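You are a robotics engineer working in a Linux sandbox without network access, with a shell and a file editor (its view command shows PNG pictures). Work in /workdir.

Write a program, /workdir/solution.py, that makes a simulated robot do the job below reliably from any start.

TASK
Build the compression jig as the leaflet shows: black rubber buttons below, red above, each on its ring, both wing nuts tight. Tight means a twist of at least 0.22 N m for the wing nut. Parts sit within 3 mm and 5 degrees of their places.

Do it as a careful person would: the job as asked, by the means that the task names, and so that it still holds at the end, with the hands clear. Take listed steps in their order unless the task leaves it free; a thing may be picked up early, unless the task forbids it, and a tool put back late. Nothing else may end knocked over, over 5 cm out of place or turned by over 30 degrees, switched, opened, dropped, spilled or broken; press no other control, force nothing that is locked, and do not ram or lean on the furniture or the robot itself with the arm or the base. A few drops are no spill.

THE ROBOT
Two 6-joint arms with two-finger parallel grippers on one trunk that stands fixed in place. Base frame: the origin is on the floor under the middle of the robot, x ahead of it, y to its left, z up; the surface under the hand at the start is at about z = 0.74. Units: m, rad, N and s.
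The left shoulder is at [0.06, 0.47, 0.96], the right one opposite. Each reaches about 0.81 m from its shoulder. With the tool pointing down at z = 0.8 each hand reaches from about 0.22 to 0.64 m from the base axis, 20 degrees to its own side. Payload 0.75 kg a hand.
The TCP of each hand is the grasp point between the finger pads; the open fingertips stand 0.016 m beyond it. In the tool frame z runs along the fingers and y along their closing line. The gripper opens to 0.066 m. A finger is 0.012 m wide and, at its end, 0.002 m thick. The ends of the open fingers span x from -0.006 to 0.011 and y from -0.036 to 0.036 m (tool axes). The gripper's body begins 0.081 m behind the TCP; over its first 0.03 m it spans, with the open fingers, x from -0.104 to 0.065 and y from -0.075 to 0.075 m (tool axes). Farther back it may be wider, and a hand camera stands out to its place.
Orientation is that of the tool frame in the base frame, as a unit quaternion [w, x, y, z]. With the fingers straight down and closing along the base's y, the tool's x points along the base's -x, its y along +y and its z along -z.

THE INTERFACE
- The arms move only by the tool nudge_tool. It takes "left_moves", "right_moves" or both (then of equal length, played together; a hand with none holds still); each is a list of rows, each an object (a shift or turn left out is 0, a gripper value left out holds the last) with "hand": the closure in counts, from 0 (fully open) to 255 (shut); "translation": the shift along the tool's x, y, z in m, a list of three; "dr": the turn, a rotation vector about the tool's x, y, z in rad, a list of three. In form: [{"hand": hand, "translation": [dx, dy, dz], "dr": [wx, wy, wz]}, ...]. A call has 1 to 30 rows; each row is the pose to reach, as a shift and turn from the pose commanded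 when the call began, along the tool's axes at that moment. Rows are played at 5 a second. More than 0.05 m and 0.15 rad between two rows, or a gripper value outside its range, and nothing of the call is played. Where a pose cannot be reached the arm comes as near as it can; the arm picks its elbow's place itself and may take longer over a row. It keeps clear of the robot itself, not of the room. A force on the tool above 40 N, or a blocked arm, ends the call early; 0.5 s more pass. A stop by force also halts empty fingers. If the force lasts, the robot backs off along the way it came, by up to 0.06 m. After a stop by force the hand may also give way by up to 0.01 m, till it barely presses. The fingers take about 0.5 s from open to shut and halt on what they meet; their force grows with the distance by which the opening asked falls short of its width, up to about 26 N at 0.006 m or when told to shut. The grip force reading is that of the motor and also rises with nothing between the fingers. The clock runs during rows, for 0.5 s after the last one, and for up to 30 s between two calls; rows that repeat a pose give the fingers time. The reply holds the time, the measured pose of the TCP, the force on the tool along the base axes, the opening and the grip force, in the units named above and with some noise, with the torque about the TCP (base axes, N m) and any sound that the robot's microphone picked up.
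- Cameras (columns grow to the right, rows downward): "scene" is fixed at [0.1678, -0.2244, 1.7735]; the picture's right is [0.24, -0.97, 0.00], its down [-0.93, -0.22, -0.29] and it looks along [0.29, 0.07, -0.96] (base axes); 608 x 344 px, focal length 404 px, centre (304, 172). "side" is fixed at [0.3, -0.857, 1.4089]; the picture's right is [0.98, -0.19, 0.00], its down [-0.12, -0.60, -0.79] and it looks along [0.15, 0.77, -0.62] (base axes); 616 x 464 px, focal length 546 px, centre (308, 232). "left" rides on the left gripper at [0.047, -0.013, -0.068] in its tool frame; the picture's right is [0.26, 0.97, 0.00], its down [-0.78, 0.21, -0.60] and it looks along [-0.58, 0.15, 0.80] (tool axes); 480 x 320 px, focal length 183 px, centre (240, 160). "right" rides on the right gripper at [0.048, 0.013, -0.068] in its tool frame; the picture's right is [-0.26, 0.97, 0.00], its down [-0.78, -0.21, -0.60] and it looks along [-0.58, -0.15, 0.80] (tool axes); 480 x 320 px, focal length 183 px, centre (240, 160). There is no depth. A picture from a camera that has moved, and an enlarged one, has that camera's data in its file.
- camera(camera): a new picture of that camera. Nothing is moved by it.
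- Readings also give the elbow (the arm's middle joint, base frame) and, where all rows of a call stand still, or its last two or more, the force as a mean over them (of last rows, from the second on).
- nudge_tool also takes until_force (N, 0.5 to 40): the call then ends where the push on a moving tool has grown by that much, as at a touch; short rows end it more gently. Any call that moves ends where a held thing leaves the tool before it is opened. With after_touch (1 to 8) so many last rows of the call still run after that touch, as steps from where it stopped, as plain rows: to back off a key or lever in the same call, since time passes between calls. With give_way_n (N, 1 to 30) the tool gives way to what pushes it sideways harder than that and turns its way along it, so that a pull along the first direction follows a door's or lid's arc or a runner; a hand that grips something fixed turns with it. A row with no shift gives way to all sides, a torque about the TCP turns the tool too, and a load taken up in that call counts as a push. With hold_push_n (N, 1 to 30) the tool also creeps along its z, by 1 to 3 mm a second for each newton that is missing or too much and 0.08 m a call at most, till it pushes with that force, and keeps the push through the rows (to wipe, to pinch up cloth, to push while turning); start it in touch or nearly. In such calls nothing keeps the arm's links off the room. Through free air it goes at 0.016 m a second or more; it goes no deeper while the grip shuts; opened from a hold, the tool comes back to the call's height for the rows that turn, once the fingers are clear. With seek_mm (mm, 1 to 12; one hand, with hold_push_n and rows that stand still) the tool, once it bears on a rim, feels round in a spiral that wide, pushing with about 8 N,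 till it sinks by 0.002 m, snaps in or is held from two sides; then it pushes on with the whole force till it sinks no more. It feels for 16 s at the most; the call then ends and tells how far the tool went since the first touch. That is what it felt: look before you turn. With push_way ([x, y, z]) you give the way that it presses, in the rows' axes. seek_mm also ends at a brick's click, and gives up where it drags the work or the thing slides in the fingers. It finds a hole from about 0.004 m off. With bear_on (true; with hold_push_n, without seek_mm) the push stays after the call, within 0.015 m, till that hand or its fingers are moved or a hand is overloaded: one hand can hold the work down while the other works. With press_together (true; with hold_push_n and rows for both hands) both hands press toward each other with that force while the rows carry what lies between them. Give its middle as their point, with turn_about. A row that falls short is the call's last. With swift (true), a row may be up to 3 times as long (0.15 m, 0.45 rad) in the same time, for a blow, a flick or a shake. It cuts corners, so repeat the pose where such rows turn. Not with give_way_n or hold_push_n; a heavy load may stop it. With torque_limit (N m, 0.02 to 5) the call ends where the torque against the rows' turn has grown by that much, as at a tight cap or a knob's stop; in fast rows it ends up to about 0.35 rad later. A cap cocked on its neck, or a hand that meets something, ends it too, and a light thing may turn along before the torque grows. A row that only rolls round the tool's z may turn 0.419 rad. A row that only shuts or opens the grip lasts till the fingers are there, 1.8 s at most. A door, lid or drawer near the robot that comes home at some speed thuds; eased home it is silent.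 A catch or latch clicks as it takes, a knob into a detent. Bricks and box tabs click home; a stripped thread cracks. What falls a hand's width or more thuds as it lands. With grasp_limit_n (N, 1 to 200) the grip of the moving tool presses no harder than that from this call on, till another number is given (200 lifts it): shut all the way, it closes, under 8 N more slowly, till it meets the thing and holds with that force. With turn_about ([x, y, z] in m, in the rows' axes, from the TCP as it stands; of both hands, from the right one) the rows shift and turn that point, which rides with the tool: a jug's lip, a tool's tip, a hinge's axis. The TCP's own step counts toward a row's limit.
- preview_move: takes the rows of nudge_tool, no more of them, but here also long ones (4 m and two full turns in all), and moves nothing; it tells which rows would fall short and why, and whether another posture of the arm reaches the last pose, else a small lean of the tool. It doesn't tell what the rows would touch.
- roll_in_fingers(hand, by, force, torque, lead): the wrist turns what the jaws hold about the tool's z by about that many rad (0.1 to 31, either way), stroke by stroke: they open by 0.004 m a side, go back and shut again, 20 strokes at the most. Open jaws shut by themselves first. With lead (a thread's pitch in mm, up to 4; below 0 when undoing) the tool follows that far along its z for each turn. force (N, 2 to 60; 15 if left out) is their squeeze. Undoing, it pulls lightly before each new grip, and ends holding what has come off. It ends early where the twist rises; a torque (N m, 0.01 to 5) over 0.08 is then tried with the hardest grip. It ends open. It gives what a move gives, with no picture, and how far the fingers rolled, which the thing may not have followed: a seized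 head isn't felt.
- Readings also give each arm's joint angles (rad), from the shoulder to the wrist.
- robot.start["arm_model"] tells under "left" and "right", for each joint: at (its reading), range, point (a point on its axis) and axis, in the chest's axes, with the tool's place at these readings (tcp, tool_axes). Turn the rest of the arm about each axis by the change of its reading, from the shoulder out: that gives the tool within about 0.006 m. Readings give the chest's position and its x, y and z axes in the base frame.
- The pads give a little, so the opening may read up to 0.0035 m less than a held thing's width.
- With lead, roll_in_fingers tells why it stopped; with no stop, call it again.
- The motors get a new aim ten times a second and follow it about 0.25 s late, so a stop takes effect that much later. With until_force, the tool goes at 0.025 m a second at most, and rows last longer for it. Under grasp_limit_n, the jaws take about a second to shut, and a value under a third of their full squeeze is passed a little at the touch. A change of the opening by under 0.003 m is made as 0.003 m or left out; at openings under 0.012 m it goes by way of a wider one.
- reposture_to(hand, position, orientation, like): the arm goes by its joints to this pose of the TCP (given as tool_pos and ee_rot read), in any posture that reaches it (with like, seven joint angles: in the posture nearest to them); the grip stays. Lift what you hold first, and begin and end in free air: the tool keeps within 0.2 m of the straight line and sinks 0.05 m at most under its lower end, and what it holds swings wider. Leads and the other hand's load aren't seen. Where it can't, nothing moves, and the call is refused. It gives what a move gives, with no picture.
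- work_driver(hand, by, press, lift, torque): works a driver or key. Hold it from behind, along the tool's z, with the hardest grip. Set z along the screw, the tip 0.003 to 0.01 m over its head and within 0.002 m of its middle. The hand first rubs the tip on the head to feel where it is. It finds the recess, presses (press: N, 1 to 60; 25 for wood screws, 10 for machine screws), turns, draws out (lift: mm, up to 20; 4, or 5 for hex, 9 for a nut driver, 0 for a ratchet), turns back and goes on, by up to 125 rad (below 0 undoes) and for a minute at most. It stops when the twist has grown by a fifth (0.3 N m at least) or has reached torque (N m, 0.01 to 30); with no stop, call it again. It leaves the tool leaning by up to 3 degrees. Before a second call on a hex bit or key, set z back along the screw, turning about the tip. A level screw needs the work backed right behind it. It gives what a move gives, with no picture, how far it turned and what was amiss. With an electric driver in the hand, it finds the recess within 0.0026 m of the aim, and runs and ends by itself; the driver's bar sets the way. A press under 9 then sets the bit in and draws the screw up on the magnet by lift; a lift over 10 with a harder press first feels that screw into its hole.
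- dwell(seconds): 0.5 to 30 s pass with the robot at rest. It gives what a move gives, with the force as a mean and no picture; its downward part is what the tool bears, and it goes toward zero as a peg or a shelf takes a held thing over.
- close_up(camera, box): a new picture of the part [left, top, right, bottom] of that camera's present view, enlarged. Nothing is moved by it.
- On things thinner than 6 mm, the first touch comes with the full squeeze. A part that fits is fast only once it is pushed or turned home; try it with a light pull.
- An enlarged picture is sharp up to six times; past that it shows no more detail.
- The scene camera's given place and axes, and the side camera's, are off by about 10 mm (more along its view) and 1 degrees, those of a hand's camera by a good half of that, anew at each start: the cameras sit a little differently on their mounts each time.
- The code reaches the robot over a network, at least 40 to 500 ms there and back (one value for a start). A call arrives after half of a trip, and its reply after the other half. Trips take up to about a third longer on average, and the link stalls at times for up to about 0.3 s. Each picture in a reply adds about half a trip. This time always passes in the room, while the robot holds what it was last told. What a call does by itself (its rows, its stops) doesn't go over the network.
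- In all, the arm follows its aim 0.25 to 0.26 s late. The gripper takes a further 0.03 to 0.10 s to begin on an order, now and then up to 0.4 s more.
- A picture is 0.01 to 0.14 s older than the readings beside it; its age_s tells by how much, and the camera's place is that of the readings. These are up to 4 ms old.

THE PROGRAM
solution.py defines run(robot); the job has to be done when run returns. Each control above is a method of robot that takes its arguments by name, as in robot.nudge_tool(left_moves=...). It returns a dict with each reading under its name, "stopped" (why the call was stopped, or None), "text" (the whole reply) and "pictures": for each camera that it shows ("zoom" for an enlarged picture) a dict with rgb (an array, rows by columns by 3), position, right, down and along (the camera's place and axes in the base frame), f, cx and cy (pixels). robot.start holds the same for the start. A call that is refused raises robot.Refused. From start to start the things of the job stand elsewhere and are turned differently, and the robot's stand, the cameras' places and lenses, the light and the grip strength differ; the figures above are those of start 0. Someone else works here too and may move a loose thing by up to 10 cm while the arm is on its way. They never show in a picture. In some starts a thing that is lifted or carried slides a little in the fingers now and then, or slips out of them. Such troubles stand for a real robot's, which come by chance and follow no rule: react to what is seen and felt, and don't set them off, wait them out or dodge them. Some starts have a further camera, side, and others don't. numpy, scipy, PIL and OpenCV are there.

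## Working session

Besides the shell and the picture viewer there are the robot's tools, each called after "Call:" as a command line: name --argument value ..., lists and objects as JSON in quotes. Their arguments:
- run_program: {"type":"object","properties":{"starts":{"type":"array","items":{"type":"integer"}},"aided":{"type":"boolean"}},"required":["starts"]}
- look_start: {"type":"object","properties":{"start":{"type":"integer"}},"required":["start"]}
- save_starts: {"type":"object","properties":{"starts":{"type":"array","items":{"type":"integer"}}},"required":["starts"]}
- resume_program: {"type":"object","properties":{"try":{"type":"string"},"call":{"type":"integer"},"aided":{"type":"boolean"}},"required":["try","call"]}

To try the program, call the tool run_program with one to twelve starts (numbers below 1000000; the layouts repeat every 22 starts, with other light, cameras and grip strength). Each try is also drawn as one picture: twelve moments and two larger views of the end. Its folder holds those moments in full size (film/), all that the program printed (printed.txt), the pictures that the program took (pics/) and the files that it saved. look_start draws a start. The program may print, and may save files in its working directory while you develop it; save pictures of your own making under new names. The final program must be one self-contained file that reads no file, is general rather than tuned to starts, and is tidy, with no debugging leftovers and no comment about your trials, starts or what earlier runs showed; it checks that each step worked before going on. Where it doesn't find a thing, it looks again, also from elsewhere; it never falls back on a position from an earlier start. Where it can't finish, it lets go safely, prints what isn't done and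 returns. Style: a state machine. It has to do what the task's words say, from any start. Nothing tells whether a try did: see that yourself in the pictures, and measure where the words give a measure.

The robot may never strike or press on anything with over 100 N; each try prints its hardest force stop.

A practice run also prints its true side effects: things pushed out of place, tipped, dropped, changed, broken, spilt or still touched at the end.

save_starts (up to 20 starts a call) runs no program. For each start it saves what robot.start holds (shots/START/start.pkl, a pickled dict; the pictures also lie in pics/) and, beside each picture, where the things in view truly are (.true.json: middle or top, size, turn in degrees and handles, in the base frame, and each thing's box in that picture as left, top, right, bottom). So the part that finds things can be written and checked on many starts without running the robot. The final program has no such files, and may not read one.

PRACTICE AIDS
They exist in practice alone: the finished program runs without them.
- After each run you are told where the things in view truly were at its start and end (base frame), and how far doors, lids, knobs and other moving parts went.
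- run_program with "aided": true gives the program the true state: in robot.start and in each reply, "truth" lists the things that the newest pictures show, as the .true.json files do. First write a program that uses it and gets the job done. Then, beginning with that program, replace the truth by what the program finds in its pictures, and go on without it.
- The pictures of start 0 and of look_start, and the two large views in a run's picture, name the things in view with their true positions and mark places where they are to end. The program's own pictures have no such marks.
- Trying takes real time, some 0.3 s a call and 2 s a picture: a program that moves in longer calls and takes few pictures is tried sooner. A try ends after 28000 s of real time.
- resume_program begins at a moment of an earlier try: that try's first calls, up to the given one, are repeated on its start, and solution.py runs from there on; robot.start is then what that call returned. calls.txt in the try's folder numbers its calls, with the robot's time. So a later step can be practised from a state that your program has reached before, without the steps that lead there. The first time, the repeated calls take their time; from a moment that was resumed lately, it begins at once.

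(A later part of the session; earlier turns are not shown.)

Call:
run_program --starts '[130,131,112,125,128,129,114,118,120,121,111,115]'

```text
start 130: the program ran to its end; ended at 1734 s after 1079 calls; force stops 0; side effects: none; picture: runs/032_start130/film.png
truly, at the start (base frame, m): compression jig base middle [0.515, -0.09, 0.79], turned -90.0 degrees; brass spacer middle [0.551, -0.213, 0.757], turned -82.0 degrees; brass spacer middle [0.393, 0.092, 0.757], turned 160.0 degrees; black rubber button middle [0.433, -0.1, 0.758], turned -3.0 degrees; black rubber button middle [0.599, -0.43, 0.758], turned -175.0 degrees; black rubber button middle [0.399, -0.406, 0.758], turned 120.0 degrees; pressure plate middle [0.515, 0.14, 0.766], turned -90.0 degrees; brass spacer middle [0.415, 0.195, 0.757], turned -72.0 degrees; brass spacer middle [0.351, 0.128, 0.757], turned 64.0 degrees; red rubber button middle [0.439, -0.177, 0.758], turned 24.0 degrees; red rubber button middle [0.538, -0.421, 0.758], turned -35.0 degrees; red rubber button middle [0.624, -0.119, 0.758], turned -164.0 degrees; pressure plate middle [0.6, 0.14, 0.766], turned -90.0 degrees; thick washer middle [0.58, -0.25, 0.762], turned -90.0 degrees; thick washer middle [0.58, -0.31, 0.762], turned -90.0 degrees; wing nut middle [0.668, -0.231, 0.748], turned 57.0 degrees
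truly, at the end (base frame, m): compression jig base middle [0.373, -0.021, 0.79], turned -50.0 degrees; brass spacer middle [0.418, -0.074, 0.769], turned -86.0 degrees; brass spacer middle [0.418, -0.074, 0.789], turned 140.0 degrees; black rubber button middle [0.35, 0.006, 0.77], turned -36.0 degrees; black rubber button middle [0.373, -0.021, 0.77], turned -164.0 degrees; black rubber button middle [0.396, -0.048, 0.77], turned 100.0 degrees; pressure plate middle [0.373, -0.022, 0.78], turned -50.0 degrees; brass spacer middle [0.328, 0.033, 0.769], turned -86.0 degrees; brass spacer middle [0.328, 0.032, 0.789], turned 49.0 degrees; red rubber button middle [0.372, -0.021, 0.79], turned 6.0 degrees; red rubber button middle [0.396, -0.049, 0.79], turned -24.0 degrees; red rubber button middle [0.351, 0.007, 0.79], turned -91.0 degrees; pressure plate middle [0.373, -0.022, 0.8], turned -50.0 degrees; thick washer middle [0.419, -0.075, 0.806], turned -55.0 degrees; thick washer middle [0.327, 0.033, 0.807], turned -132.0 degrees; wing nut middle [0.328, 0.032, 0.819], turned 41.0 degrees
setback in fetch: the black is not there
setback in fetch: the red is not there
the jig is built and both wing nuts are tight

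start 131: the program ran to its end; ended at 1856 s after 1187 calls; force stops 0; side effects: none; picture: runs/032_start131/film.png
truly, at the start (base frame, m): compression jig base middle [0.441, -0.16, 0.79], turned 106.0 degrees; brass spacer middle [0.257, -0.238, 0.757], turned 89.0 degrees; brass spacer middle [0.308, 0.09, 0.757], turned 174.0 degrees; black rubber button middle [0.307, -0.349, 0.758], turned 145.0 degrees; black rubber button middle [0.448, -0.526, 0.758], turned -53.0 degrees; black rubber button middle [0.248, -0.413, 0.758], turned -14.0 degrees; pressure plate middle [0.415, 0.04, 0.766], turned -90.0 degrees; brass spacer middle [0.319, 0.151, 0.757], turned 136.0 degrees; brass spacer middle [0.287, 0.035, 0.757], turned 111.0 degrees; red rubber button middle [0.326, -0.211, 0.758], turned -168.0 degrees; red rubber button middle [0.395, -0.414, 0.758], turned 152.0 degrees; red rubber button middle [0.34, -0.503, 0.758], turned 130.0 degrees; pressure plate middle [0.5, 0.04, 0.766], turned -90.0 degrees; thick washer middle [0.48, -0.35, 0.762], turned -90.0 degrees; thick washer middle [0.48, -0.41, 0.762], turned -90.0 degrees; wing nut middle [0.436, -0.329, 0.76], turned 90.0 degrees
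truly, at the end (base frame, m): compression jig base middle [0.362, -0.084, 0.79], turned 117.0 degrees; brass spacer middle [0.331, -0.022, 0.789], turned 100.0 degrees; brass spacer middle [0.394, -0.147, 0.789], turned 140.0 degrees; black rubber button middle [0.362, -0.084, 0.77], turned 126.0 degrees; black rubber button middle [0.378, -0.115, 0.77], turned -59.0 degrees; black rubber button middle [0.355, -0.049, 0.77], turned 83.0 degrees; pressure plate middle [0.362, -0.085, 0.78], turned 117.0 degrees; brass spacer middle [0.33, -0.021, 0.769], turned 141.0 degrees; brass spacer middle [0.393, -0.147, 0.769], turned 108.0 degrees; red rubber button middle [0.378, -0.116, 0.79], turned -97.0 degrees; red rubber button middle [0.346, -0.051, 0.79], turned -167.0 degrees; red rubber button middle [0.363, -0.084, 0.79], turned -173.0 degrees; pressure plate middle [0.362, -0.084, 0.8], turned -64.0 degrees; thick washer middle [0.331, -0.022, 0.807], turned -79.0 degrees; thick washer middle [0.393, -0.146, 0.806], turned -70.0 degrees; wing nut middle [0.394, -0.147, 0.818], turned -25.0 degrees
setback in screw: the nut is not to be seen on its stud
setback in screw: the nut is not to be seen on its stud
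the jig is built and both wing nuts are tight

start 112: the program ran to its end; ended at 1701 s after 1087 calls; force stops 0; side effects: none; picture: runs/032_start112/film.png
truly, at the start (base frame, m): compression jig base middle [0.536, -0.12, 0.79], turned 87.0 degrees; brass spacer middle [0.666, -0.115, 0.745], turned -5.0 degrees; brass spacer middle [0.373, 0.206, 0.757], turned 5.0 degrees; black rubber button middle [0.423, -0.064, 0.758], turned -176.0 degrees; black rubber button middle [0.665, -0.419, 0.753], turned 6.0 degrees; black rubber button middle [0.617, -0.449, 0.753], turned -88.0 degrees; pressure plate middle [0.515, 0.14, 0.766], turned -90.0 degrees; brass spacer middle [0.413, 0.226, 0.757], turned 21.0 degrees; brass spacer middle [0.391, 0.114, 0.757], turned -131.0 degrees; red rubber button middle [0.398, -0.196, 0.758], turned 115.0 degrees; red rubber button middle [0.415, 0.024, 0.758], turned 77.0 degrees; red rubber button middle [0.36, -0.096, 0.758], turned -107.0 degrees; pressure plate middle [0.6, 0.14, 0.766], turned -90.0 degrees; thick washer middle [0.58, -0.25, 0.762], turned -90.0 degrees; thick washer middle [0.58, -0.31, 0.762], turned -90.0 degrees; wing nut middle [0.608, -0.355, 0.76], turned -76.0 degrees
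truly, at the end (base frame, m): compression jig base middle [0.368, -0.08, 0.79], turned 133.0 degrees; brass spacer middle [0.32, -0.029, 0.789], turned 79.0 degrees; brass spacer middle [0.415, -0.132, 0.789], turned 96.0 degrees; black rubber button middle [0.392, -0.106, 0.77], turned 154.0 degrees; black rubber button middle [0.343, -0.054, 0.77], turned -26.0 degrees; black rubber button middle [0.367, -0.08, 0.77], turned -14.0 degrees; pressure plate middle [0.367, -0.08, 0.78], turned -47.0 degrees; brass spacer middle [0.32, -0.029, 0.769], turned 6.0 degrees; brass spacer middle [0.415, -0.132, 0.769], turned -158.0 degrees; red rubber button middle [0.392, -0.107, 0.79], turned 160.0 degrees; red rubber button middle [0.343, -0.054, 0.79], turned 78.0 degrees; red rubber button middle [0.367, -0.081, 0.79], turned -78.0 degrees; pressure plate middle [0.367, -0.08, 0.8], turned -47.0 degrees; thick washer middle [0.415, -0.132, 0.807], turned -68.0 degrees; thick washer middle [0.319, -0.029, 0.806], turned -74.0 degrees; wing nut middle [0.415, -0.132, 0.819], turned -146.0 degrees
setback in drag: the base is not where it was
the jig is built and both wing nuts are tight

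start 125: the program ran to its end; ended at 1802 s after 1208 calls; force stops 22, the hardest at 47 N; side effects: none; picture: runs/032_start125/film.png
truly, at the start (base frame, m): compression jig base middle [0.531, -0.178, 0.79], turned -177.0 degrees; brass spacer middle [0.52, -0.076, 0.757], turned -56.0 degrees; brass spacer middle [0.354, 0.125, 0.757], turned -149.0 degrees; black rubber button middle [0.461, -0.046, 0.758], turned 77.0 degrees; black rubber button middle [0.369, -0.424, 0.758], turned 78.0 degrees; black rubber button middle [0.342, -0.364, 0.758], turned 23.0 degrees; pressure plate middle [0.515, 0.14, 0.766], turned -90.0 degrees; brass spacer middle [0.387, 0.226, 0.757], turned 127.0 degrees; brass spacer middle [0.445, 0.12, 0.757], turned -97.0 degrees; red rubber button middle [0.445, -0.106, 0.758], turned -26.0 degrees; red rubber button middle [0.343, -0.298, 0.758], turned 24.0 degrees; red rubber button middle [0.662, -0.323, 0.754], turned -17.0 degrees; pressure plate middle [0.6, 0.14, 0.766], turned -90.0 degrees; thick washer middle [0.58, -0.25, 0.762], turned -90.0 degrees; thick washer middle [0.58, -0.31, 0.762], turned -90.0 degrees; wing nut middle [0.48, -0.38, 0.76], turned -145.0 degrees
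truly, at the end (base frame, m): compression jig base middle [0.381, -0.066, 0.79], turned 145.0 degrees; brass spacer middle [0.439, -0.106, 0.769], turned -49.0 degrees; brass spacer middle [0.325, -0.025, 0.789], turned -151.0 degrees; black rubber button middle [0.411, -0.087, 0.77], turned 15.0 degrees; black rubber button middle [0.352, -0.045, 0.77], turned 46.0 degrees; black rubber button middle [0.381, -0.065, 0.77], turned 20.0 degrees; pressure plate middle [0.382, -0.066, 0.78], turned -35.0 degrees; brass spacer middle [0.324, -0.026, 0.769], turned 108.0 degrees; brass spacer middle [0.439, -0.107, 0.789], turned -29.0 degrees; red rubber button middle [0.352, -0.043, 0.79], turned -45.0 degrees; red rubber button middle [0.381, -0.062, 0.79], turned 22.0 degrees; red rubber button middle [0.414, -0.083, 0.79], turned 120.0 degrees; pressure plate middle [0.382, -0.066, 0.8], turned -35.0 degrees; thick washer middle [0.439, -0.106, 0.806], turned -101.0 degrees; thick washer middle [0.325, -0.025, 0.806], turned -55.0 degrees; wing nut middle [0.324, -0.025, 0.818], turned 63.0 degrees
40 N (the readings are from after the stop); the commanded pose is now the measured one
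setback in recover: the left arm was stopped: stopped in row 3 (left hand): the force on the tool passed its limit at 40 N (the readings are from after the stop); the commanded pose is now the measured one
setback in recover: the left arm was stopped: stopped in row 5 (left hand): the force on the tool passed its limit at 40 N (the readings are from after the stop); the commanded pose is now the measured one
setback in recover: the left arm was stopped: stopped in row 5 (left hand): the force on the tool passed its limit at 40 N (the readings are from after the stop); the commanded pose is now the measured one
setback in recover: the left arm was stopped: stopped in row 5 (left hand): the force on the tool passed its limit at 40 N (the readings are from after the stop); the commanded pose is now the measured one
setback in recover: the left arm was stopped: stopped in row 3 (left hand): the force on the tool passed its limit at 40 N (the readings are from after the stop); the commanded pose is now the measured one
setback in recover: the left arm was stopped: stopped in row 6 (left hand): the force on the tool passed its limit at 40 N (the readings are from after the stop); the commanded pose is now the measured one
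setback in recover: the left arm was stopped: stopped in row 3 (left hand): the force on the tool passed its limit at 40 N (the readings are from after the stop); the commanded pose is now the measured one
setback in recover: the left arm was stopped: stopped in row 3 (left hand): the force on the tool passed its limit at 40 N (the readings are from after the stop); the commanded pose is now the measured one
setback in recover: the left arm was stopped: stopped in row 3 (left hand): the force on the tool passed its limit at 40 N (the readings are from after the stop); the commanded pose is now the measured one
setback in recover: the left arm was stopped: stopped in row 7 (left hand): the force on the tool passed its limit at 40 N (the readings are from after the stop); the commanded pose is now the measured one
setback in recover: the left arm was stopped: stopped in row 3 (left hand): the force on the tool passed its limit at 40 N (the readings are from after the stop); the commanded pose is now the measured one
setback in fetch: the fingers have missed the nut
setback in fetch: the fingers have missed the nut
the jig is built and both wing nuts are tight

start 128: the program ran to its end; ended at 1942 s after 1099 calls; force stops 0; side effects: none; picture: runs/032_start128/film.png
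truly, at the start (base frame, m): compression jig base middle [0.354, -0.116, 0.79], turned -106.0 degrees; brass spacer middle [0.545, 0.318, 0.751], turned 59.0 degrees; brass spacer middle [0.462, 0.295, 0.757], turned 168.0 degrees; black rubber button middle [0.48, -0.029, 0.758], turned 93.0 degrees; black rubber button middle [0.465, -0.263, 0.758], turned 99.0 degrees; black rubber button middle [0.663, -0.219, 0.753], turned -9.0 degrees; pressure plate middle [0.515, 0.19, 0.766], turned -90.0 degrees; brass spacer middle [0.411, 0.179, 0.757], turned -133.0 degrees; brass spacer middle [0.361, 0.197, 0.757], turned -39.0 degrees; red rubber button middle [0.509, -0.168, 0.758], turned -116.0 degrees; red rubber button middle [0.608, -0.374, 0.758], turned 66.0 degrees; red rubber button middle [0.53, -0.29, 0.758], turned 0.0 degrees; pressure plate middle [0.6, 0.19, 0.766], turned -90.0 degrees; thick washer middle [0.58, -0.2, 0.762], turned -90.0 degrees; thick washer middle [0.58, -0.26, 0.762], turned -90.0 degrees; wing nut middle [0.533, -0.369, 0.76], turned 155.0 degrees
truly, at the end (base frame, m): compression jig base middle [0.38, -0.073, 0.79], turned -81.0 degrees; brass spacer middle [0.391, -0.142, 0.769], turned -84.0 degrees; brass spacer middle [0.37, -0.004, 0.789], turned 157.0 degrees; black rubber button middle [0.38, -0.072, 0.77], turned 106.0 degrees; black rubber button middle [0.386, -0.107, 0.77], turned -172.0 degrees; black rubber button middle [0.374, -0.036, 0.77], turned 77.0 degrees; pressure plate middle [0.379, -0.072, 0.78], turned 98.0 degrees; brass spacer middle [0.39, -0.141, 0.789], turned 96.0 degrees; brass spacer middle [0.37, -0.003, 0.769], turned -40.0 degrees; red rubber button middle [0.38, -0.072, 0.79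], turned -101.0 degrees; red rubber button middle [0.374, -0.036, 0.79], turned 153.0 degrees; red rubber button middle [0.385, -0.109, 0.79], turned 74.0 degrees; pressure plate middle [0.38, -0.072, 0.801], turned -81.0 degrees; thick washer middle [0.37, -0.004, 0.806], turned -83.0 degrees; thick washer middle [0.39, -0.141, 0.806], turned -69.0 degrees; wing nut middle [0.39, -0.142, 0.818], turned -69.0 degrees
setback in fetch: the red is not there
the jig is built and both wing nuts are tight

start 129: the program ran to its end; ended at 2052 s after 1105 calls; force stops 0; side effects: none; picture: runs/032_start129/film.png
truly, at the start (base frame, m): compression jig base middle [0.495, -0.1, 0.79], turned -1.0 degrees; brass spacer middle [0.324, -0.061, 0.757], turned 99.0 degrees; brass spacer middle [0.358, 0.056, 0.757], turned -118.0 degrees; black rubber button middle [0.351, -0.297, 0.758], turned -128.0 degrees; black rubber button middle [0.589, -0.487, 0.758], turned -40.0 degrees; black rubber button middle [0.429, -0.481, 0.758], turned -12.0 degrees; pressure plate middle [0.465, 0.09, 0.766], turned -90.0 degrees; brass spacer middle [0.336, 0.176, 0.757], turned -74.0 degrees; brass spacer middle [0.307, 0.046, 0.757], turned 48.0 degrees; red rubber button middle [0.347, -0.14, 0.758], turned -133.0 degrees; red rubber button middle [0.611, -0.409, 0.754], turned 142.0 degrees; red rubber button middle [0.342, -0.353, 0.758], turned 164.0 degrees; pressure plate middle [0.55, 0.09, 0.766], turned -90.0 degrees; thick washer middle [0.53, -0.3, 0.762], turned -90.0 degrees; thick washer middle [0.53, -0.36, 0.762], turned -90.0 degrees; wing nut middle [0.597, -0.193, 0.76], turned 173.0 degrees
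truly, at the end (base frame, m): compression jig base middle [0.385, -0.029, 0.79], turned -20.0 degrees; brass spacer middle [0.45, -0.053, 0.769], turned 95.0 degrees; brass spacer middle [0.451, -0.053, 0.789], turned -121.0 degrees; black rubber button middle [0.384, -0.029, 0.77], turned -131.0 degrees; black rubber button middle [0.35, -0.018, 0.77], turned -42.0 degrees; black rubber button middle [0.419, -0.041, 0.77], turned -30.0 degrees; pressure plate middle [0.385, -0.029, 0.78], turned -20.0 degrees; brass spacer middle [0.319, -0.006, 0.789], turned -76.0 degrees; brass spacer middle [0.319, -0.006, 0.769], turned 45.0 degrees; red rubber button middle [0.385, -0.029, 0.79], turned -136.0 degrees; red rubber button middle [0.418, -0.041, 0.79], turned 100.0 degrees; red rubber button middle [0.351, -0.017, 0.79], turned 161.0 degrees; pressure plate middle [0.386, -0.029, 0.801], turned -20.0 degrees; thick washer middle [0.451, -0.053, 0.806], turned -88.0 degrees; thick washer middle [0.319, -0.005, 0.806], turned -41.0 degrees; wing nut middle [0.319, -0.006, 0.818], turned 92.0 degrees
setback in set_down: the right arm was stopped: stopped in row 22 (right hand): the held thing left the tool; the commanded pose is now the measured one
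setback in fetch: the fingers do not get down to the nut
the jig is built and both wing nuts are tight

start 114: the program ran to its end; ended at 1716 s after 1051 calls; force stops 0; side effects: none; picture: runs/032_start114/film.png
truly, at the start (base frame, m): compression jig base middle [0.558, -0.015, 0.79], turned -174.0 degrees; brass spacer middle [0.364, 0.124, 0.757], turned -93.0 degrees; brass spacer middle [0.397, 0.24, 0.757], turned -95.0 degrees; black rubber button middle [0.429, 0.035, 0.758], turned -85.0 degrees; black rubber button middle [0.475, -0.339, 0.758], turned 12.0 degrees; black rubber button middle [0.634, -0.196, 0.758], turned -130.0 degrees; pressure plate middle [0.515, 0.24, 0.766], turned -90.0 degrees; brass spacer middle [0.45, 0.211, 0.757], turned 71.0 degrees; brass spacer middle [0.451, 0.346, 0.757], turned -24.0 degrees; red rubber button middle [0.392, -0.125, 0.758], turned 24.0 degrees; red rubber button middle [0.359, -0.066, 0.758], turned -179.0 degrees; red rubber button middle [0.552, -0.302, 0.758], turned -90.0 degrees; pressure plate middle [0.6, 0.24, 0.766], turned -90.0 degrees; thick washer middle [0.58, -0.15, 0.762], turned -90.0 degrees; thick washer middle [0.58, -0.21, 0.762], turned -90.0 degrees; wing nut middle [0.534, -0.172, 0.76], turned -44.0 degrees
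truly, at the end (base frame, m): compression jig base middle [0.371, -0.056, 0.79], turned 163.0 degrees; brass spacer middle [0.438, -0.076, 0.769], turned -104.0 degrees; brass spacer middle [0.438, -0.076, 0.789], turned -122.0 degrees; black rubber button middle [0.337, -0.047, 0.77], turned -78.0 degrees; black rubber button middle [0.371, -0.056, 0.77], turned 32.0 degrees; black rubber button middle [0.406, -0.065, 0.77], turned -140.0 degrees; pressure plate middle [0.371, -0.056, 0.78], turned 163.0 degrees; brass spacer middle [0.304, -0.036, 0.769], turned 26.0 degrees; brass spacer middle [0.304, -0.035, 0.789], turned -79.0 degrees; red rubber button middle [0.405, -0.067, 0.79], turned 13.0 degrees; red rubber button middle [0.37, -0.056, 0.79], turned 171.0 degrees; red rubber button middle [0.336, -0.046, 0.79], turned -71.0 degrees; pressure plate middle [0.371, -0.056, 0.8], turned -18.0 degrees; thick washer middle [0.438, -0.077, 0.806], turned -91.0 degrees; thick washer middle [0.304, -0.034, 0.806], turned -71.0 degrees; wing nut middle [0.304, -0.035, 0.818], turned 75.0 degrees
setback in fetch: the fingers have missed the spacer
setback in seat: the base is not where it was
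the jig is built and both wing nuts are tight

start 118: the program ran to its end; ended at 2009 s after 1152 calls; force stops 0; side effects: none; picture: runs/032_start118/film.png
truly, at the start (base frame, m): compression jig base middle [0.36, -0.242, 0.79], turned 100.0 degrees; brass spacer middle [0.357, 0.076, 0.757], turned 52.0 degrees; brass spacer middle [0.388, 0.243, 0.757], turned -10.0 degrees; black rubber button middle [0.446, -0.221, 0.758], turned -139.0 degrees; black rubber button middle [0.662, -0.159, 0.754], turned 13.0 degrees; black rubber button middle [0.445, -0.448, 0.754], turned 172.0 degrees; pressure plate middle [0.515, 0.14, 0.766], turned -90.0 degrees; brass spacer middle [0.444, 0.239, 0.757], turned 42.0 degrees; brass spacer middle [0.353, 0.151, 0.757], turned 8.0 degrees; red rubber button middle [0.394, -0.085, 0.758], turned -34.0 degrees; red rubber button middle [0.409, -0.376, 0.758], turned 36.0 degrees; red rubber button middle [0.539, -0.087, 0.758], turned 93.0 degrees; pressure plate middle [0.6, 0.14, 0.766], turned -90.0 degrees; thick washer middle [0.58, -0.25, 0.762], turned -90.0 degrees; thick washer middle [0.58, -0.31, 0.762], turned -90.0 degrees; wing nut middle [0.568, -0.147, 0.76], turned 127.0 degrees
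truly, at the end (base frame, m): compression jig base middle [0.376, -0.068, 0.79], turned 88.0 degrees; brass spacer middle [0.373, -0.138, 0.769], turned 67.0 degrees; brass spacer middle [0.378, 0.002, 0.769], turned -25.0 degrees; black rubber button middle [0.376, -0.069, 0.77], turned -138.0 degrees; black rubber button middle [0.378, -0.032, 0.77], turned -94.0 degrees; black rubber button middle [0.375, -0.104, 0.77], turned -27.0 degrees; pressure plate middle [0.376, -0.067, 0.78], turned -92.0 degrees; brass spacer middle [0.374, -0.138, 0.789], turned -107.0 degrees; brass spacer middle [0.378, 0.002, 0.789], turned 7.0 degrees; red rubber button middle [0.376, -0.068, 0.79], turned -33.0 degrees; red rubber button middle [0.374, -0.104, 0.79], turned 126.0 degrees; red rubber button middle [0.377, -0.032, 0.79], turned 109.0 degrees; pressure plate middle [0.376, -0.067, 0.8], turned -92.0 degrees; thick washer middle [0.373, -0.137, 0.806], turned -68.0 degrees; thick washer middle [0.379, 0.002, 0.807], turned -76.0 degrees; wing nut middle [0.374, -0.138, 0.818], turned -11.0 degrees
setback in fetch: the fingers have missed the nut
the jig is built and both wing nuts are tight

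start 120: the program ran to its end; ended at 1521 s after 1009 calls; force stops 0; side effects: none; picture: runs/032_start120/film.png
truly, at the start (base frame, m): compression jig base middle [0.542, -0.051, 0.79], turned -15.0 degrees; brass spacer middle [0.49, 0.254, 0.757], turned -16.0 degrees; brass spacer middle [0.359, 0.116, 0.757], turned 118.0 degrees; black rubber button middle [0.393, -0.143, 0.758], turned -107.0 degrees; black rubber button middle [0.642, -0.21, 0.758], turned 5.0 degrees; black rubber button middle [0.457, -0.434, 0.758], turned -113.0 degrees; pressure plate middle [0.515, 0.14, 0.766], turned -90.0 degrees; brass spacer middle [0.408, 0.175, 0.757], turned -66.0 degrees; brass spacer middle [0.373, 0.22, 0.757], turned -44.0 degrees; red rubber button middle [0.454, -0.249, 0.758], turned -126.0 degrees; red rubber button middle [0.669, -0.321, 0.755], turned 87.0 degrees; red rubber button middle [0.343, -0.171, 0.758], turned 11.0 degrees; pressure plate middle [0.6, 0.14, 0.766], turned -90.0 degrees; thick washer middle [0.58, -0.25, 0.762], turned -90.0 degrees; thick washer middle [0.58, -0.31, 0.762], turned -90.0 degrees; wing nut middle [0.368, -0.236, 0.76], turned -101.0 degrees
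truly, at the end (base frame, m): compression jig base middle [0.371, -0.066, 0.79], turned -16.0 degrees; brass spacer middle [0.439, -0.085, 0.789], turned -45.0 degrees; brass spacer middle [0.438, -0.085, 0.769], turned 81.0 degrees; black rubber button middle [0.371, -0.066, 0.77], turned -115.0 degrees; black rubber button middle [0.337, -0.056, 0.77], turned -33.0 degrees; black rubber button middle [0.405, -0.076, 0.77], turned -90.0 degrees; pressure plate middle [0.371, -0.067, 0.78], turned -16.0 degrees; brass spacer middle [0.304, -0.046, 0.789], turned -76.0 degrees; brass spacer middle [0.304, -0.047, 0.769], turned -81.0 degrees; red rubber button middle [0.406, -0.076, 0.79], turned -104.0 degrees; red rubber button middle [0.337, -0.056, 0.79], turned -175.0 degrees; red rubber button middle [0.372, -0.065, 0.79], turned 2.0 degrees; pressure plate middle [0.371, -0.066, 0.8], turned -16.0 degrees; thick washer middle [0.303, -0.047, 0.806], turned -47.0 degrees; thick washer middle [0.438, -0.085, 0.807], turned -76.0 degrees; wing nut middle [0.438, -0.085, 0.819], turned -37.0 degrees
the jig is built and both wing nuts are tight

start 121: the program ran to its end; ended at 1899 s after 1161 calls; force stops 0; side effects: none; picture: runs/032_start121/film.png
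truly, at the start (base frame, m): compression jig base middle [0.499, -0.081, 0.79], turned 147.0 degrees; brass spacer middle [0.591, 0.043, 0.757], turned -115.0 degrees; brass spacer middle [0.397, 0.188, 0.757], turned 93.0 degrees; black rubber button middle [0.348, -0.119, 0.758], turned 63.0 degrees; black rubber button middle [0.598, -0.212, 0.758], turned 97.0 degrees; black rubber button middle [0.352, -0.358, 0.758], turned 57.0 degrees; pressure plate middle [0.465, 0.19, 0.766], turned -90.0 degrees; brass spacer middle [0.332, 0.158, 0.757], turned -19.0 degrees; brass spacer middle [0.345, 0.203, 0.757], turned 60.0 degrees; red rubber button middle [0.372, -0.056, 0.758], turned -91.0 degrees; red rubber button middle [0.309, 0.004, 0.758], turned -4.0 degrees; red rubber button middle [0.344, -0.216, 0.758], turned 66.0 degrees; pressure plate middle [0.55, 0.19, 0.766], turned -90.0 degrees; thick washer middle [0.53, -0.2, 0.762], turned -90.0 degrees; thick washer middle [0.53, -0.26, 0.762], turned -90.0 degrees; wing nut middle [0.613, -0.341, 0.75], turned -146.0 degrees
truly, at the end (base frame, m): compression jig base middle [0.399, -0.058, 0.79], turned 151.0 degrees; brass spacer middle [0.46, -0.092, 0.769], turned -132.0 degrees; brass spacer middle [0.46, -0.093, 0.789], turned -172.0 degrees; black rubber button middle [0.399, -0.058, 0.77], turned 47.0 degrees; black rubber button middle [0.368, -0.041, 0.77], turned 66.0 degrees; black rubber button middle [0.43, -0.076, 0.77], turned 56.0 degrees; pressure plate middle [0.399, -0.058, 0.8], turned -29.0 degrees; brass spacer middle [0.338, -0.024, 0.789], turned -26.0 degrees; brass spacer middle [0.338, -0.024, 0.769], turned 85.0 degrees; red rubber button middle [0.429, -0.075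, 0.79], turned -64.0 degrees; red rubber button middle [0.367, -0.041, 0.79], turned -36.0 degrees; red rubber button middle [0.398, -0.059, 0.79], turned 62.0 degrees; pressure plate middle [0.399, -0.058, 0.78], turned -29.0 degrees; thick washer middle [0.337, -0.023, 0.806], turned -100.0 degrees; thick washer middle [0.46, -0.091, 0.807], turned -71.0 degrees; wing nut middle [0.338, -0.024, 0.818], turned 89.0 degrees
setback in seat: the nut does not go onto the stud
the jig is built and both wing nuts are tight

start 111: the program ran to its end; ended at 1778 s after 1133 calls; force stops 0; side effects: none; picture: runs/032_start111/film.png
truly, at the start (base frame, m): compression jig base middle [0.515, -0.09, 0.79], turned -90.0 degrees; brass spacer middle [0.601, 0.024, 0.757], turned 104.0 degrees; brass spacer middle [0.429, 0.096, 0.757], turned -104.0 degrees; black rubber button middle [0.445, -0.137, 0.758], turned 55.0 degrees; black rubber button middle [0.365, -0.215, 0.758], turned -131.0 degrees; black rubber button middle [0.428, -0.447, 0.754], turned -48.0 degrees; pressure plate middle [0.515, 0.14, 0.766], turned -90.0 degrees; brass spacer middle [0.412, 0.159, 0.757], turned -52.0 degrees; brass spacer middle [0.398, 0.225, 0.757], turned 171.0 degrees; red rubber button middle [0.477, -0.234, 0.758], turned 25.0 degrees; red rubber button middle [0.345, -0.353, 0.758], turned 97.0 degrees; red rubber button middle [0.625, -0.383, 0.758], turned -93.0 degrees; pressure plate middle [0.6, 0.14, 0.766], turned -90.0 degrees; thick washer middle [0.58, -0.25, 0.762], turned -90.0 degrees; thick washer middle [0.58, -0.31, 0.762], turned -90.0 degrees; wing nut middle [0.624, -0.229, 0.76], turned -80.0 degrees
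truly, at the end (base frame, m): compression jig base middle [0.413, -0.063, 0.79], turned -56.0 degrees; brass spacer middle [0.373, -0.006, 0.789], turned 99.0 degrees; brass spacer middle [0.452, -0.121, 0.769], turned -114.0 degrees; black rubber button middle [0.433, -0.092, 0.77], turned 41.0 degrees; black rubber button middle [0.413, -0.064, 0.77], turned -41.0 degrees; black rubber button middle [0.393, -0.034, 0.77], turned -26.0 degrees; pressure plate middle [0.413, -0.063, 0.78], turned -55.0 degrees; brass spacer middle [0.452, -0.121, 0.789], turned -50.0 degrees; brass spacer middle [0.373, -0.006, 0.769], turned 142.0 degrees; red rubber button middle [0.414, -0.063, 0.79], turned 10.0 degrees; red rubber button middle [0.433, -0.093, 0.79], turned 83.0 degrees; red rubber button middle [0.393, -0.033, 0.79], turned -91.0 degrees; pressure plate middle [0.413, -0.063, 0.8], turned -55.0 degrees; thick washer middle [0.374, -0.005, 0.806], turned -74.0 degrees; thick washer middle [0.452, -0.12, 0.806], turned -66.0 degrees; wing nut middle [0.373, -0.005, 0.818], turned -32.0 degrees
the jig is built and both wing nuts are tight

start 115: the program ran to its end; ended at 5856 s after 3342 calls; force stops 0; side effects: none; picture: runs/032_start115/film.png
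truly, at the start (base frame, m): compression jig base middle [0.453, -0.033, 0.79], turned 1.0 degrees; brass spacer middle [0.343, 0.097, 0.757], turned -71.0 degrees; brass spacer middle [0.432, 0.251, 0.757], turned -111.0 degrees; black rubber button middle [0.479, -0.179, 0.758], turned -113.0 degrees; black rubber button middle [0.624, -0.068, 0.758], turned -144.0 degrees; black rubber button middle [0.356, -0.243, 0.758], turned -164.0 degrees; pressure plate middle [0.515, 0.14, 0.766], turned -90.0 degrees; brass spacer middle [0.436, 0.108, 0.757], turned -23.0 degrees; brass spacer middle [0.391, 0.243, 0.757], turned 17.0 degrees; red rubber button middle [0.382, -0.17, 0.758], turned -104.0 degrees; red rubber button middle [0.548, -0.449, 0.753], turned -72.0 degrees; red rubber button middle [0.368, -0.376, 0.758], turned 100.0 degrees; pressure plate middle [0.6, 0.14, 0.766], turned -90.0 degrees; thick washer middle [0.58, -0.25, 0.762], turned -90.0 degrees; thick washer middle [0.58, -0.31, 0.762], turned -90.0 degrees; wing nut middle [0.515, -0.114, 0.76], turned 82.0 degrees
truly, at the end (base frame, m): compression jig base middle [0.375, -0.055, 0.79], turned -3.0 degrees; brass spacer middle [0.445, -0.059, 0.789], turned -56.0 degrees; brass spacer middle [0.305, -0.052, 0.769], turned -134.0 degrees; black rubber button middle [0.34, -0.053, 0.77], turned -125.0 degrees; black rubber button middle [0.411, -0.057, 0.77], turned -28.0 degrees; black rubber button middle [0.374, -0.055, 0.77], turned -170.0 degrees; pressure plate middle [0.375, -0.055, 0.78], turned -3.0 degrees; brass spacer middle [0.445, -0.058, 0.769], turned -28.0 degrees; brass spacer middle [0.305, -0.051, 0.789], turned 5.0 degrees; red rubber button middle [0.339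, -0.053, 0.79], turned -139.0 degrees; red rubber button middle [0.411, -0.057, 0.79], turned -163.0 degrees; red rubber button middle [0.375, -0.056, 0.79], turned 96.0 degrees; pressure plate middle [0.375, -0.056, 0.8], turned -3.0 degrees; thick washer middle [0.306, -0.052, 0.806], turned -56.0 degrees; thick washer middle [0.446, -0.058, 0.806], turned 18.0 degrees; wing nut middle [0.305, -0.052, 0.818], turned 51.0 degrees
setback in seat: the left arm was stopped: stopped in row 6 (left hand): the held thing left the tool; the commanded pose is now the measured one
setback in fetch: the red is not there
setback in seat: the right arm was stopped: stopped in row 16 (right hand): the held thing left the tool; the commanded pose is now the measured one
setback in fetch: the right arm was stopped: stopped in row 4 (right hand): the held thing left the tool; the commanded pose is now the measured one
setback in set_down: the washer does not come to lie as it should
setback in set_down: the washer does not come to lie as it should
setback in set_down: the washer does not come to lie as it should
setback in set_down: the washer does not come to lie as it should
setback in set_down: the washer does not come to lie as it should
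setback in set_down: the washer does not come to lie as it should
setback in set_down: the washer does not come to lie as it should
setback in set_down: the washer does not come to lie as it should
setback in set_down: the right arm was stopped: stopped in row 8 (right hand): the held thing left the tool; the commanded pose is now the measured one
setback in set_down: the washer does not come to lie as it should
setback in fetch: the right arm was stopped: stopped in row 1 (right hand): the held thing left the tool; the commanded pose is now the measured one
setback in set_down: the washer does not come to lie as it should
setback in set_down: the washer does not come to lie as it should
setback in set_down: the washer does not come to lie as it should
setback in set_down: the washer does not come to lie as it should
setback in set_down: the washer does not come to lie as it should
setback in set_down: the washer does not come to lie as it should
the jig is built and both wing nuts are tight
```

```bash
cd /workdir; ls runs/032_start131 runs/032_start131/film | head -40; ls runs/032_start131/pics | wc -l; ls runs/032_start131/pics | sed -n 1,12p; head -5 runs/032_start131/calls.txt | cut -c1-300; cat runs/032_start125/printed.txt | cut -c1-130 | head -30
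```

```text
runs/032_start131:
calls.txt
film
film.png
pics
printed.txt
solution.py

runs/032_start131/film:
00_0s.png
01_66s.png
02_130s.png
03_191s.png
04_307s.png
05_475s.png
06_724s.png
07_943s.png
08_1160s.png
09_1356s.png
10_1670s.png
11_1856s.png
628
000_left.json
000_left.png
000_right.json
000_right.png
000_scene.json
000_scene.png
000_side.json
000_side.png
001_left.json
001_left.png
002_right.json
002_right.png
1 0.1 s camera
2 0.4 s camera
3 1.4 s reposture_to
4 7.8 s nudge_tool
5 8.8 s reposture_to
setback in fetch: the spacer is not there
setback in seat: the left arm was stopped: stopped in row 4 (left hand): the force on the tool passed its limit at 44 N (the readi
setback in recover: the left arm was stopped: stopped in row 6 (left hand): the force on the tool passed its limit at 40 N (the re
setback in recover: the left arm was stopped: stopped in row 6 (left hand): the force on the tool passed its limit at 40 N (the re
setback in recover: the left arm was stopped: stopped in row 3 (left hand): the force on the tool passed its limit at 40 N (the re
setback in recover: the left arm was stopped: stopped in row 5 (left hand): the force on the tool passed its limit at 40 N (the re
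setback in recover: the left arm was stopped: stopped in row 3 (left hand): the force on the tool passed its limit at 40 N (the re
setback in recover: the left arm was stopped: stopped in row 5 (left hand): the force on the tool passed its limit at 40 N (the re
setback in recover: the left arm was stopped: stopped in row 6 (left hand): the force on the tool passed its limit at 40 N (the re
setback in seat: the left arm was stopped: stopped in row 4 (left hand): the force on the tool passed its limit at 47 N (the readi
setback in recover: the left arm was stopped: stopped in row 7 (left hand): the force on the tool passed its limit at 40 N (the re
setback in recover: the left arm was stopped: stopped in row 6 (left hand): the force on the tool passed its limit at 40 N (the re
setback in recover: the left arm was stopped: stopped in row 3 (left hand): the force on the tool passed its limit at 40 N (the re
setback in recover: the left arm was stopped: stopped in row 5 (left hand): the force on the tool passed its limit at 40 N (the re
setback in recover: the left arm was stopped: stopped in row 5 (left hand): the force on the tool passed its limit at 40 N (the re
setback in recover: the left arm was stopped: stopped in row 5 (left hand): the force on the tool passed its limit at 40 N (the re
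setback in recover: the left arm was stopped: stopped in row 3 (left hand): the force on the tool passed its limit at 40 N (the re
setback in recover: the left arm was stopped: stopped in row 6 (left hand): the force on the tool passed its limit at 40 N (the re
setback in recover: the left arm was stopped: stopped in row 3 (left hand): the force on the tool passed its limit at 40 N (the re
setback in recover: the left arm was stopped: stopped in row 3 (left hand): the force on the tool passed its limit at 40 N (the re
setback in recover: the left arm was stopped: stopped in row 3 (left hand): the force on the tool passed its limit at 40 N (the re
setback in recover: the left arm was stopped: stopped in row 7 (left hand): the force on the tool passed its limit at 40 N (the re
setback in recover: the left arm was stopped: stopped in row 3 (left hand): the force on the tool passed its limit at 40 N (the re
setback in fetch: the fingers have missed the nut
setback in fetch: the fingers have missed the nut
the jig is built and both wing nuts are tight
```

View /workdir/runs/032_start131/film.png

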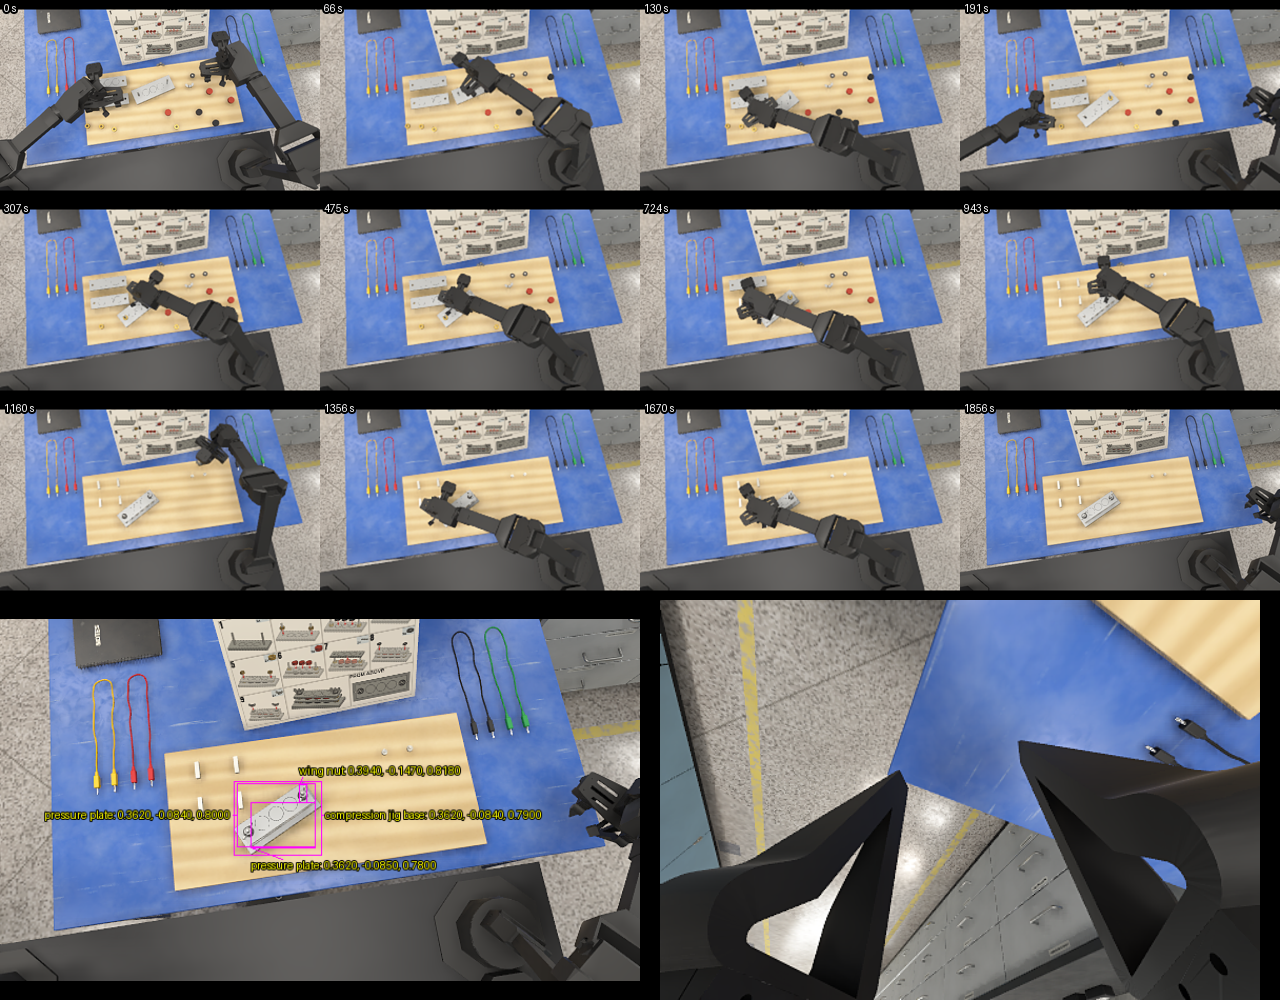

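```bash
cd /workdir; cat runs/032_start131/pics/200*.json | cut -c1-600 | head -40; ls runs/032_start131/pics | grep png | sed 's/.png//' | tr '\n' ' ' | cut -c1-5000; cat mont.py
```

```text
{"position": [0.3562, -0.0668, 0.8568], "right": [0.851, 0.5235, 0.0397], "down": [0.4077, -0.7065, 0.5784], "along": [0.331, -0.4761, -0.8148], "f": 673.1, "cx": 247.4, "cy": 253.8, "age_s": 0.025}
000_left 000_right 000_scene 000_side 001_left 002_right 008_scene 009_zoom 010_zoom 011_zoom 012_zoom 013_zoom 014_zoom 019_zoom 021_zoom 024_zoom 025_zoom 027_zoom 030_zoom 032_zoom 035_zoom 037_zoom 044_zoom 046_zoom 048_zoom 049_zoom 052_zoom 055_zoom 057_zoom 060_zoom 062_zoom 065_zoom 077_zoom 080_zoom 089_zoom 092_zoom 1006_zoom 1017_zoom 1026_zoom 102_zoom 1045_zoom 105_zoom 1064_zoom 106_zoom 1087_zoom 1088_zoom 1090_zoom 109_zoom 1112_zoom 1117_zoom 1124_zoom 1130_zoom 1142_zoom 1147_zoom 1150_zoom 1154_zoom 1155_zoom 1159_scene 115_zoom 1160_zoom 1161_zoom 1162_zoom 1163_zoom 1164_zoom 1165_zoom 1167_zoom 1168_zoom 1172_scene 1173_zoom 1174_zoom 1175_zoom 1176_zoom 1177_zoom 1178_zoom 1180_zoom 1181_zoom 1183_zoom 1193_zoom 1195_zoom 1199_zoom 1200_zoom 1202_zoom 1216_zoom 121_zoom 1221_zoom 1225_zoom 1226_zoom 1228_zoom 122_zoom 1242_zoom 1246_zoom 126_zoom 134_zoom 136_zoom 137_zoom 140_zoom 144_zoom 149_zoom 150_zoom 154_zoom 162_zoom 164_zoom 165_zoom 168_zoom 174_zoom 178_zoom 183_zoom 184_zoom 186_zoom 194_zoom 196_zoom 197_zoom 200_zoom 205_zoom 212_zoom 218_zoom 223_zoom 224_zoom 226_zoom 233_zoom 236_zoom 237_zoom 240_zoom 245_zoom 250_zoom 251_zoom 253_zoom 260_zoom 262_zoom 263_zoom 267_zoom 270_zoom 274_zoom 275_zoom 277_zoom 285_zoom 287_zoom 288_zoom 291_zoom 296_zoom 303_zoom 306_zoom 310_zoom 311_zoom 313_zoom 323_zoom 325_zoom 326_zoom 329_zoom 332_zoom 337_zoom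 338_zoom 339_zoom 341_zoom 347_zoom 349_zoom 350_zoom 354_zoom 360_zoom 366_zoom 370_zoom 371_zoom 372_zoom 375_zoom 384_zoom 386_zoom 387_zoom 390_zoom 398_zoom 402_zoom 403_zoom 404_zoom 405_zoom 407_zoom 414_zoom 416_zoom 417_zoom 421_zoom 427_zoom 431_zoom 432_zoom 433_zoom 434_zoom 436_zoom 446_zoom 449_zoom 450_zoom 453_zoom 457_zoom 459_zoom 464_zoom 465_zoom 467_zoom 474_zoom 476_zoom 477_zoom 480_zoom 486_zoom 492_zoom 493_zoom 495_zoom 502_zoom 504_zoom 505_zoom 508_zoom 514_zoom 519_zoom 520_zoom 522_zoom 530_zoom 532_zoom 533_zoom 537_zoom 541_zoom 545_zoom 546_zoom 548_zoom 557_zoom 559_zoom 560_zoom 564_zoom 572_zoom 576_zoom 577_zoom 578_zoom 580_zoom 588_zoom 590_zoom 591_zoom 595_zoom 602_zoom 606_zoom 607_zoom 608_zoom 609_zoom 612_zoom 618_zoom 620_zoom 621_zoom 625_zoom 628_zoom 630_zoom 634_zoom 635_zoom 638_zoom 644_zoom 646_zoom 647_zoom 650_zoom 655_zoom 659_zoom 664_zoom 669_zoom 670_zoom 672_zoom 679_zoom 682_zoom 683_zoom 685_zoom 689_zoom 694_zoom 695_zoom 697_zoom 704_zoom 706_zoom 713_zoom 721_zoom 723_zoom 724_zoom 727_zoom 733_zoom 737_zoom 743_zoom 748_zoom 749_zoom 752_zoom 760_zoom 763_zoom 769_zoom 771_zoom 773_zoom 780_zoom 783_zoom 789_zoom 791_zoom 797_zoom 799_zoom 800_zoom 803_zoom 808_zoom 814_zoom 815_zoom 817_zoom 818_zoom 821_zoom 832_zoom 841_zoom 849_zoom 859_zoom 867_zoom 877_zoom 886_zoom 897_zoom 907_zoom 926_zoom 927_zoom 929_zoom 937_zoom 949_zoom 958_zoom 968_zoom 977_zoom 989_zoom 997_zoom 
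import sys
from PIL import Image, ImageDraw
def mont(files,out,cols=2,scale=1.0):
    ims=[Image.open(f).convert('RGB') for f in files]
    w=int(max(i.width for i in ims)*scale);h=int(max(i.height for i in ims)*scale)
    rows=(len(ims)+cols-1)//cols
    W=Image.new('RGB',(w*cols,h*rows))
    for k,(i,f) in enumerate(zip(ims,files)):
        i=i.resize((int(i.width*scale),int(i.height*scale)),Image.LANCZOS)
        ImageDraw.Draw(i).text((3,3),f.split('/')[-1][:-4],fill=(255,0,255))
        W.paste(i,((k%cols)*w,(k//cols)*h))
    W.save(out)
if __name__=='__main__':
    mont(sys.argv[3:],'/workdir/pics/m.png',int(sys.argv[1]),float(sys.argv[2]))
```

```bash
cd /workdir; P=runs/032_start131/pics; python mont.py 6 0.42 $(for n in 332 337 338 339 360 366 370 371 372 390 398 402 403 404 405 421 427 431 432 433 434 453 457 459 464 465 480 486 492 493; do echo $P/${n}_zoom.png; done)
```

```text
(no output)
```

View /workdir/pics/m.png

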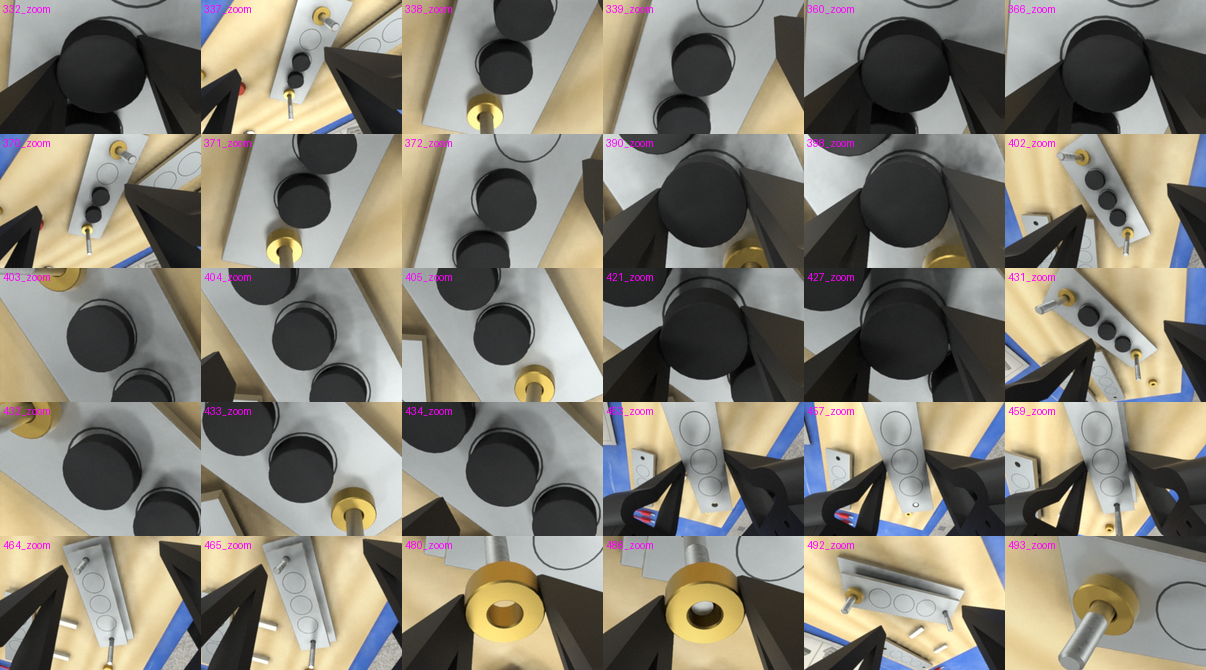

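```bash
cd /workdir; P=runs/032_start131/pics; python mont.py 5 0.52 $(for n in 464 492 519 545 576 606 634 669 694 748 814 817 926 1087 1117 1124 1154 1167 1180 1199 1221 1225 1242 1246; do echo $P/${n}_zoom.png; done)
```

```text
(no output)
```

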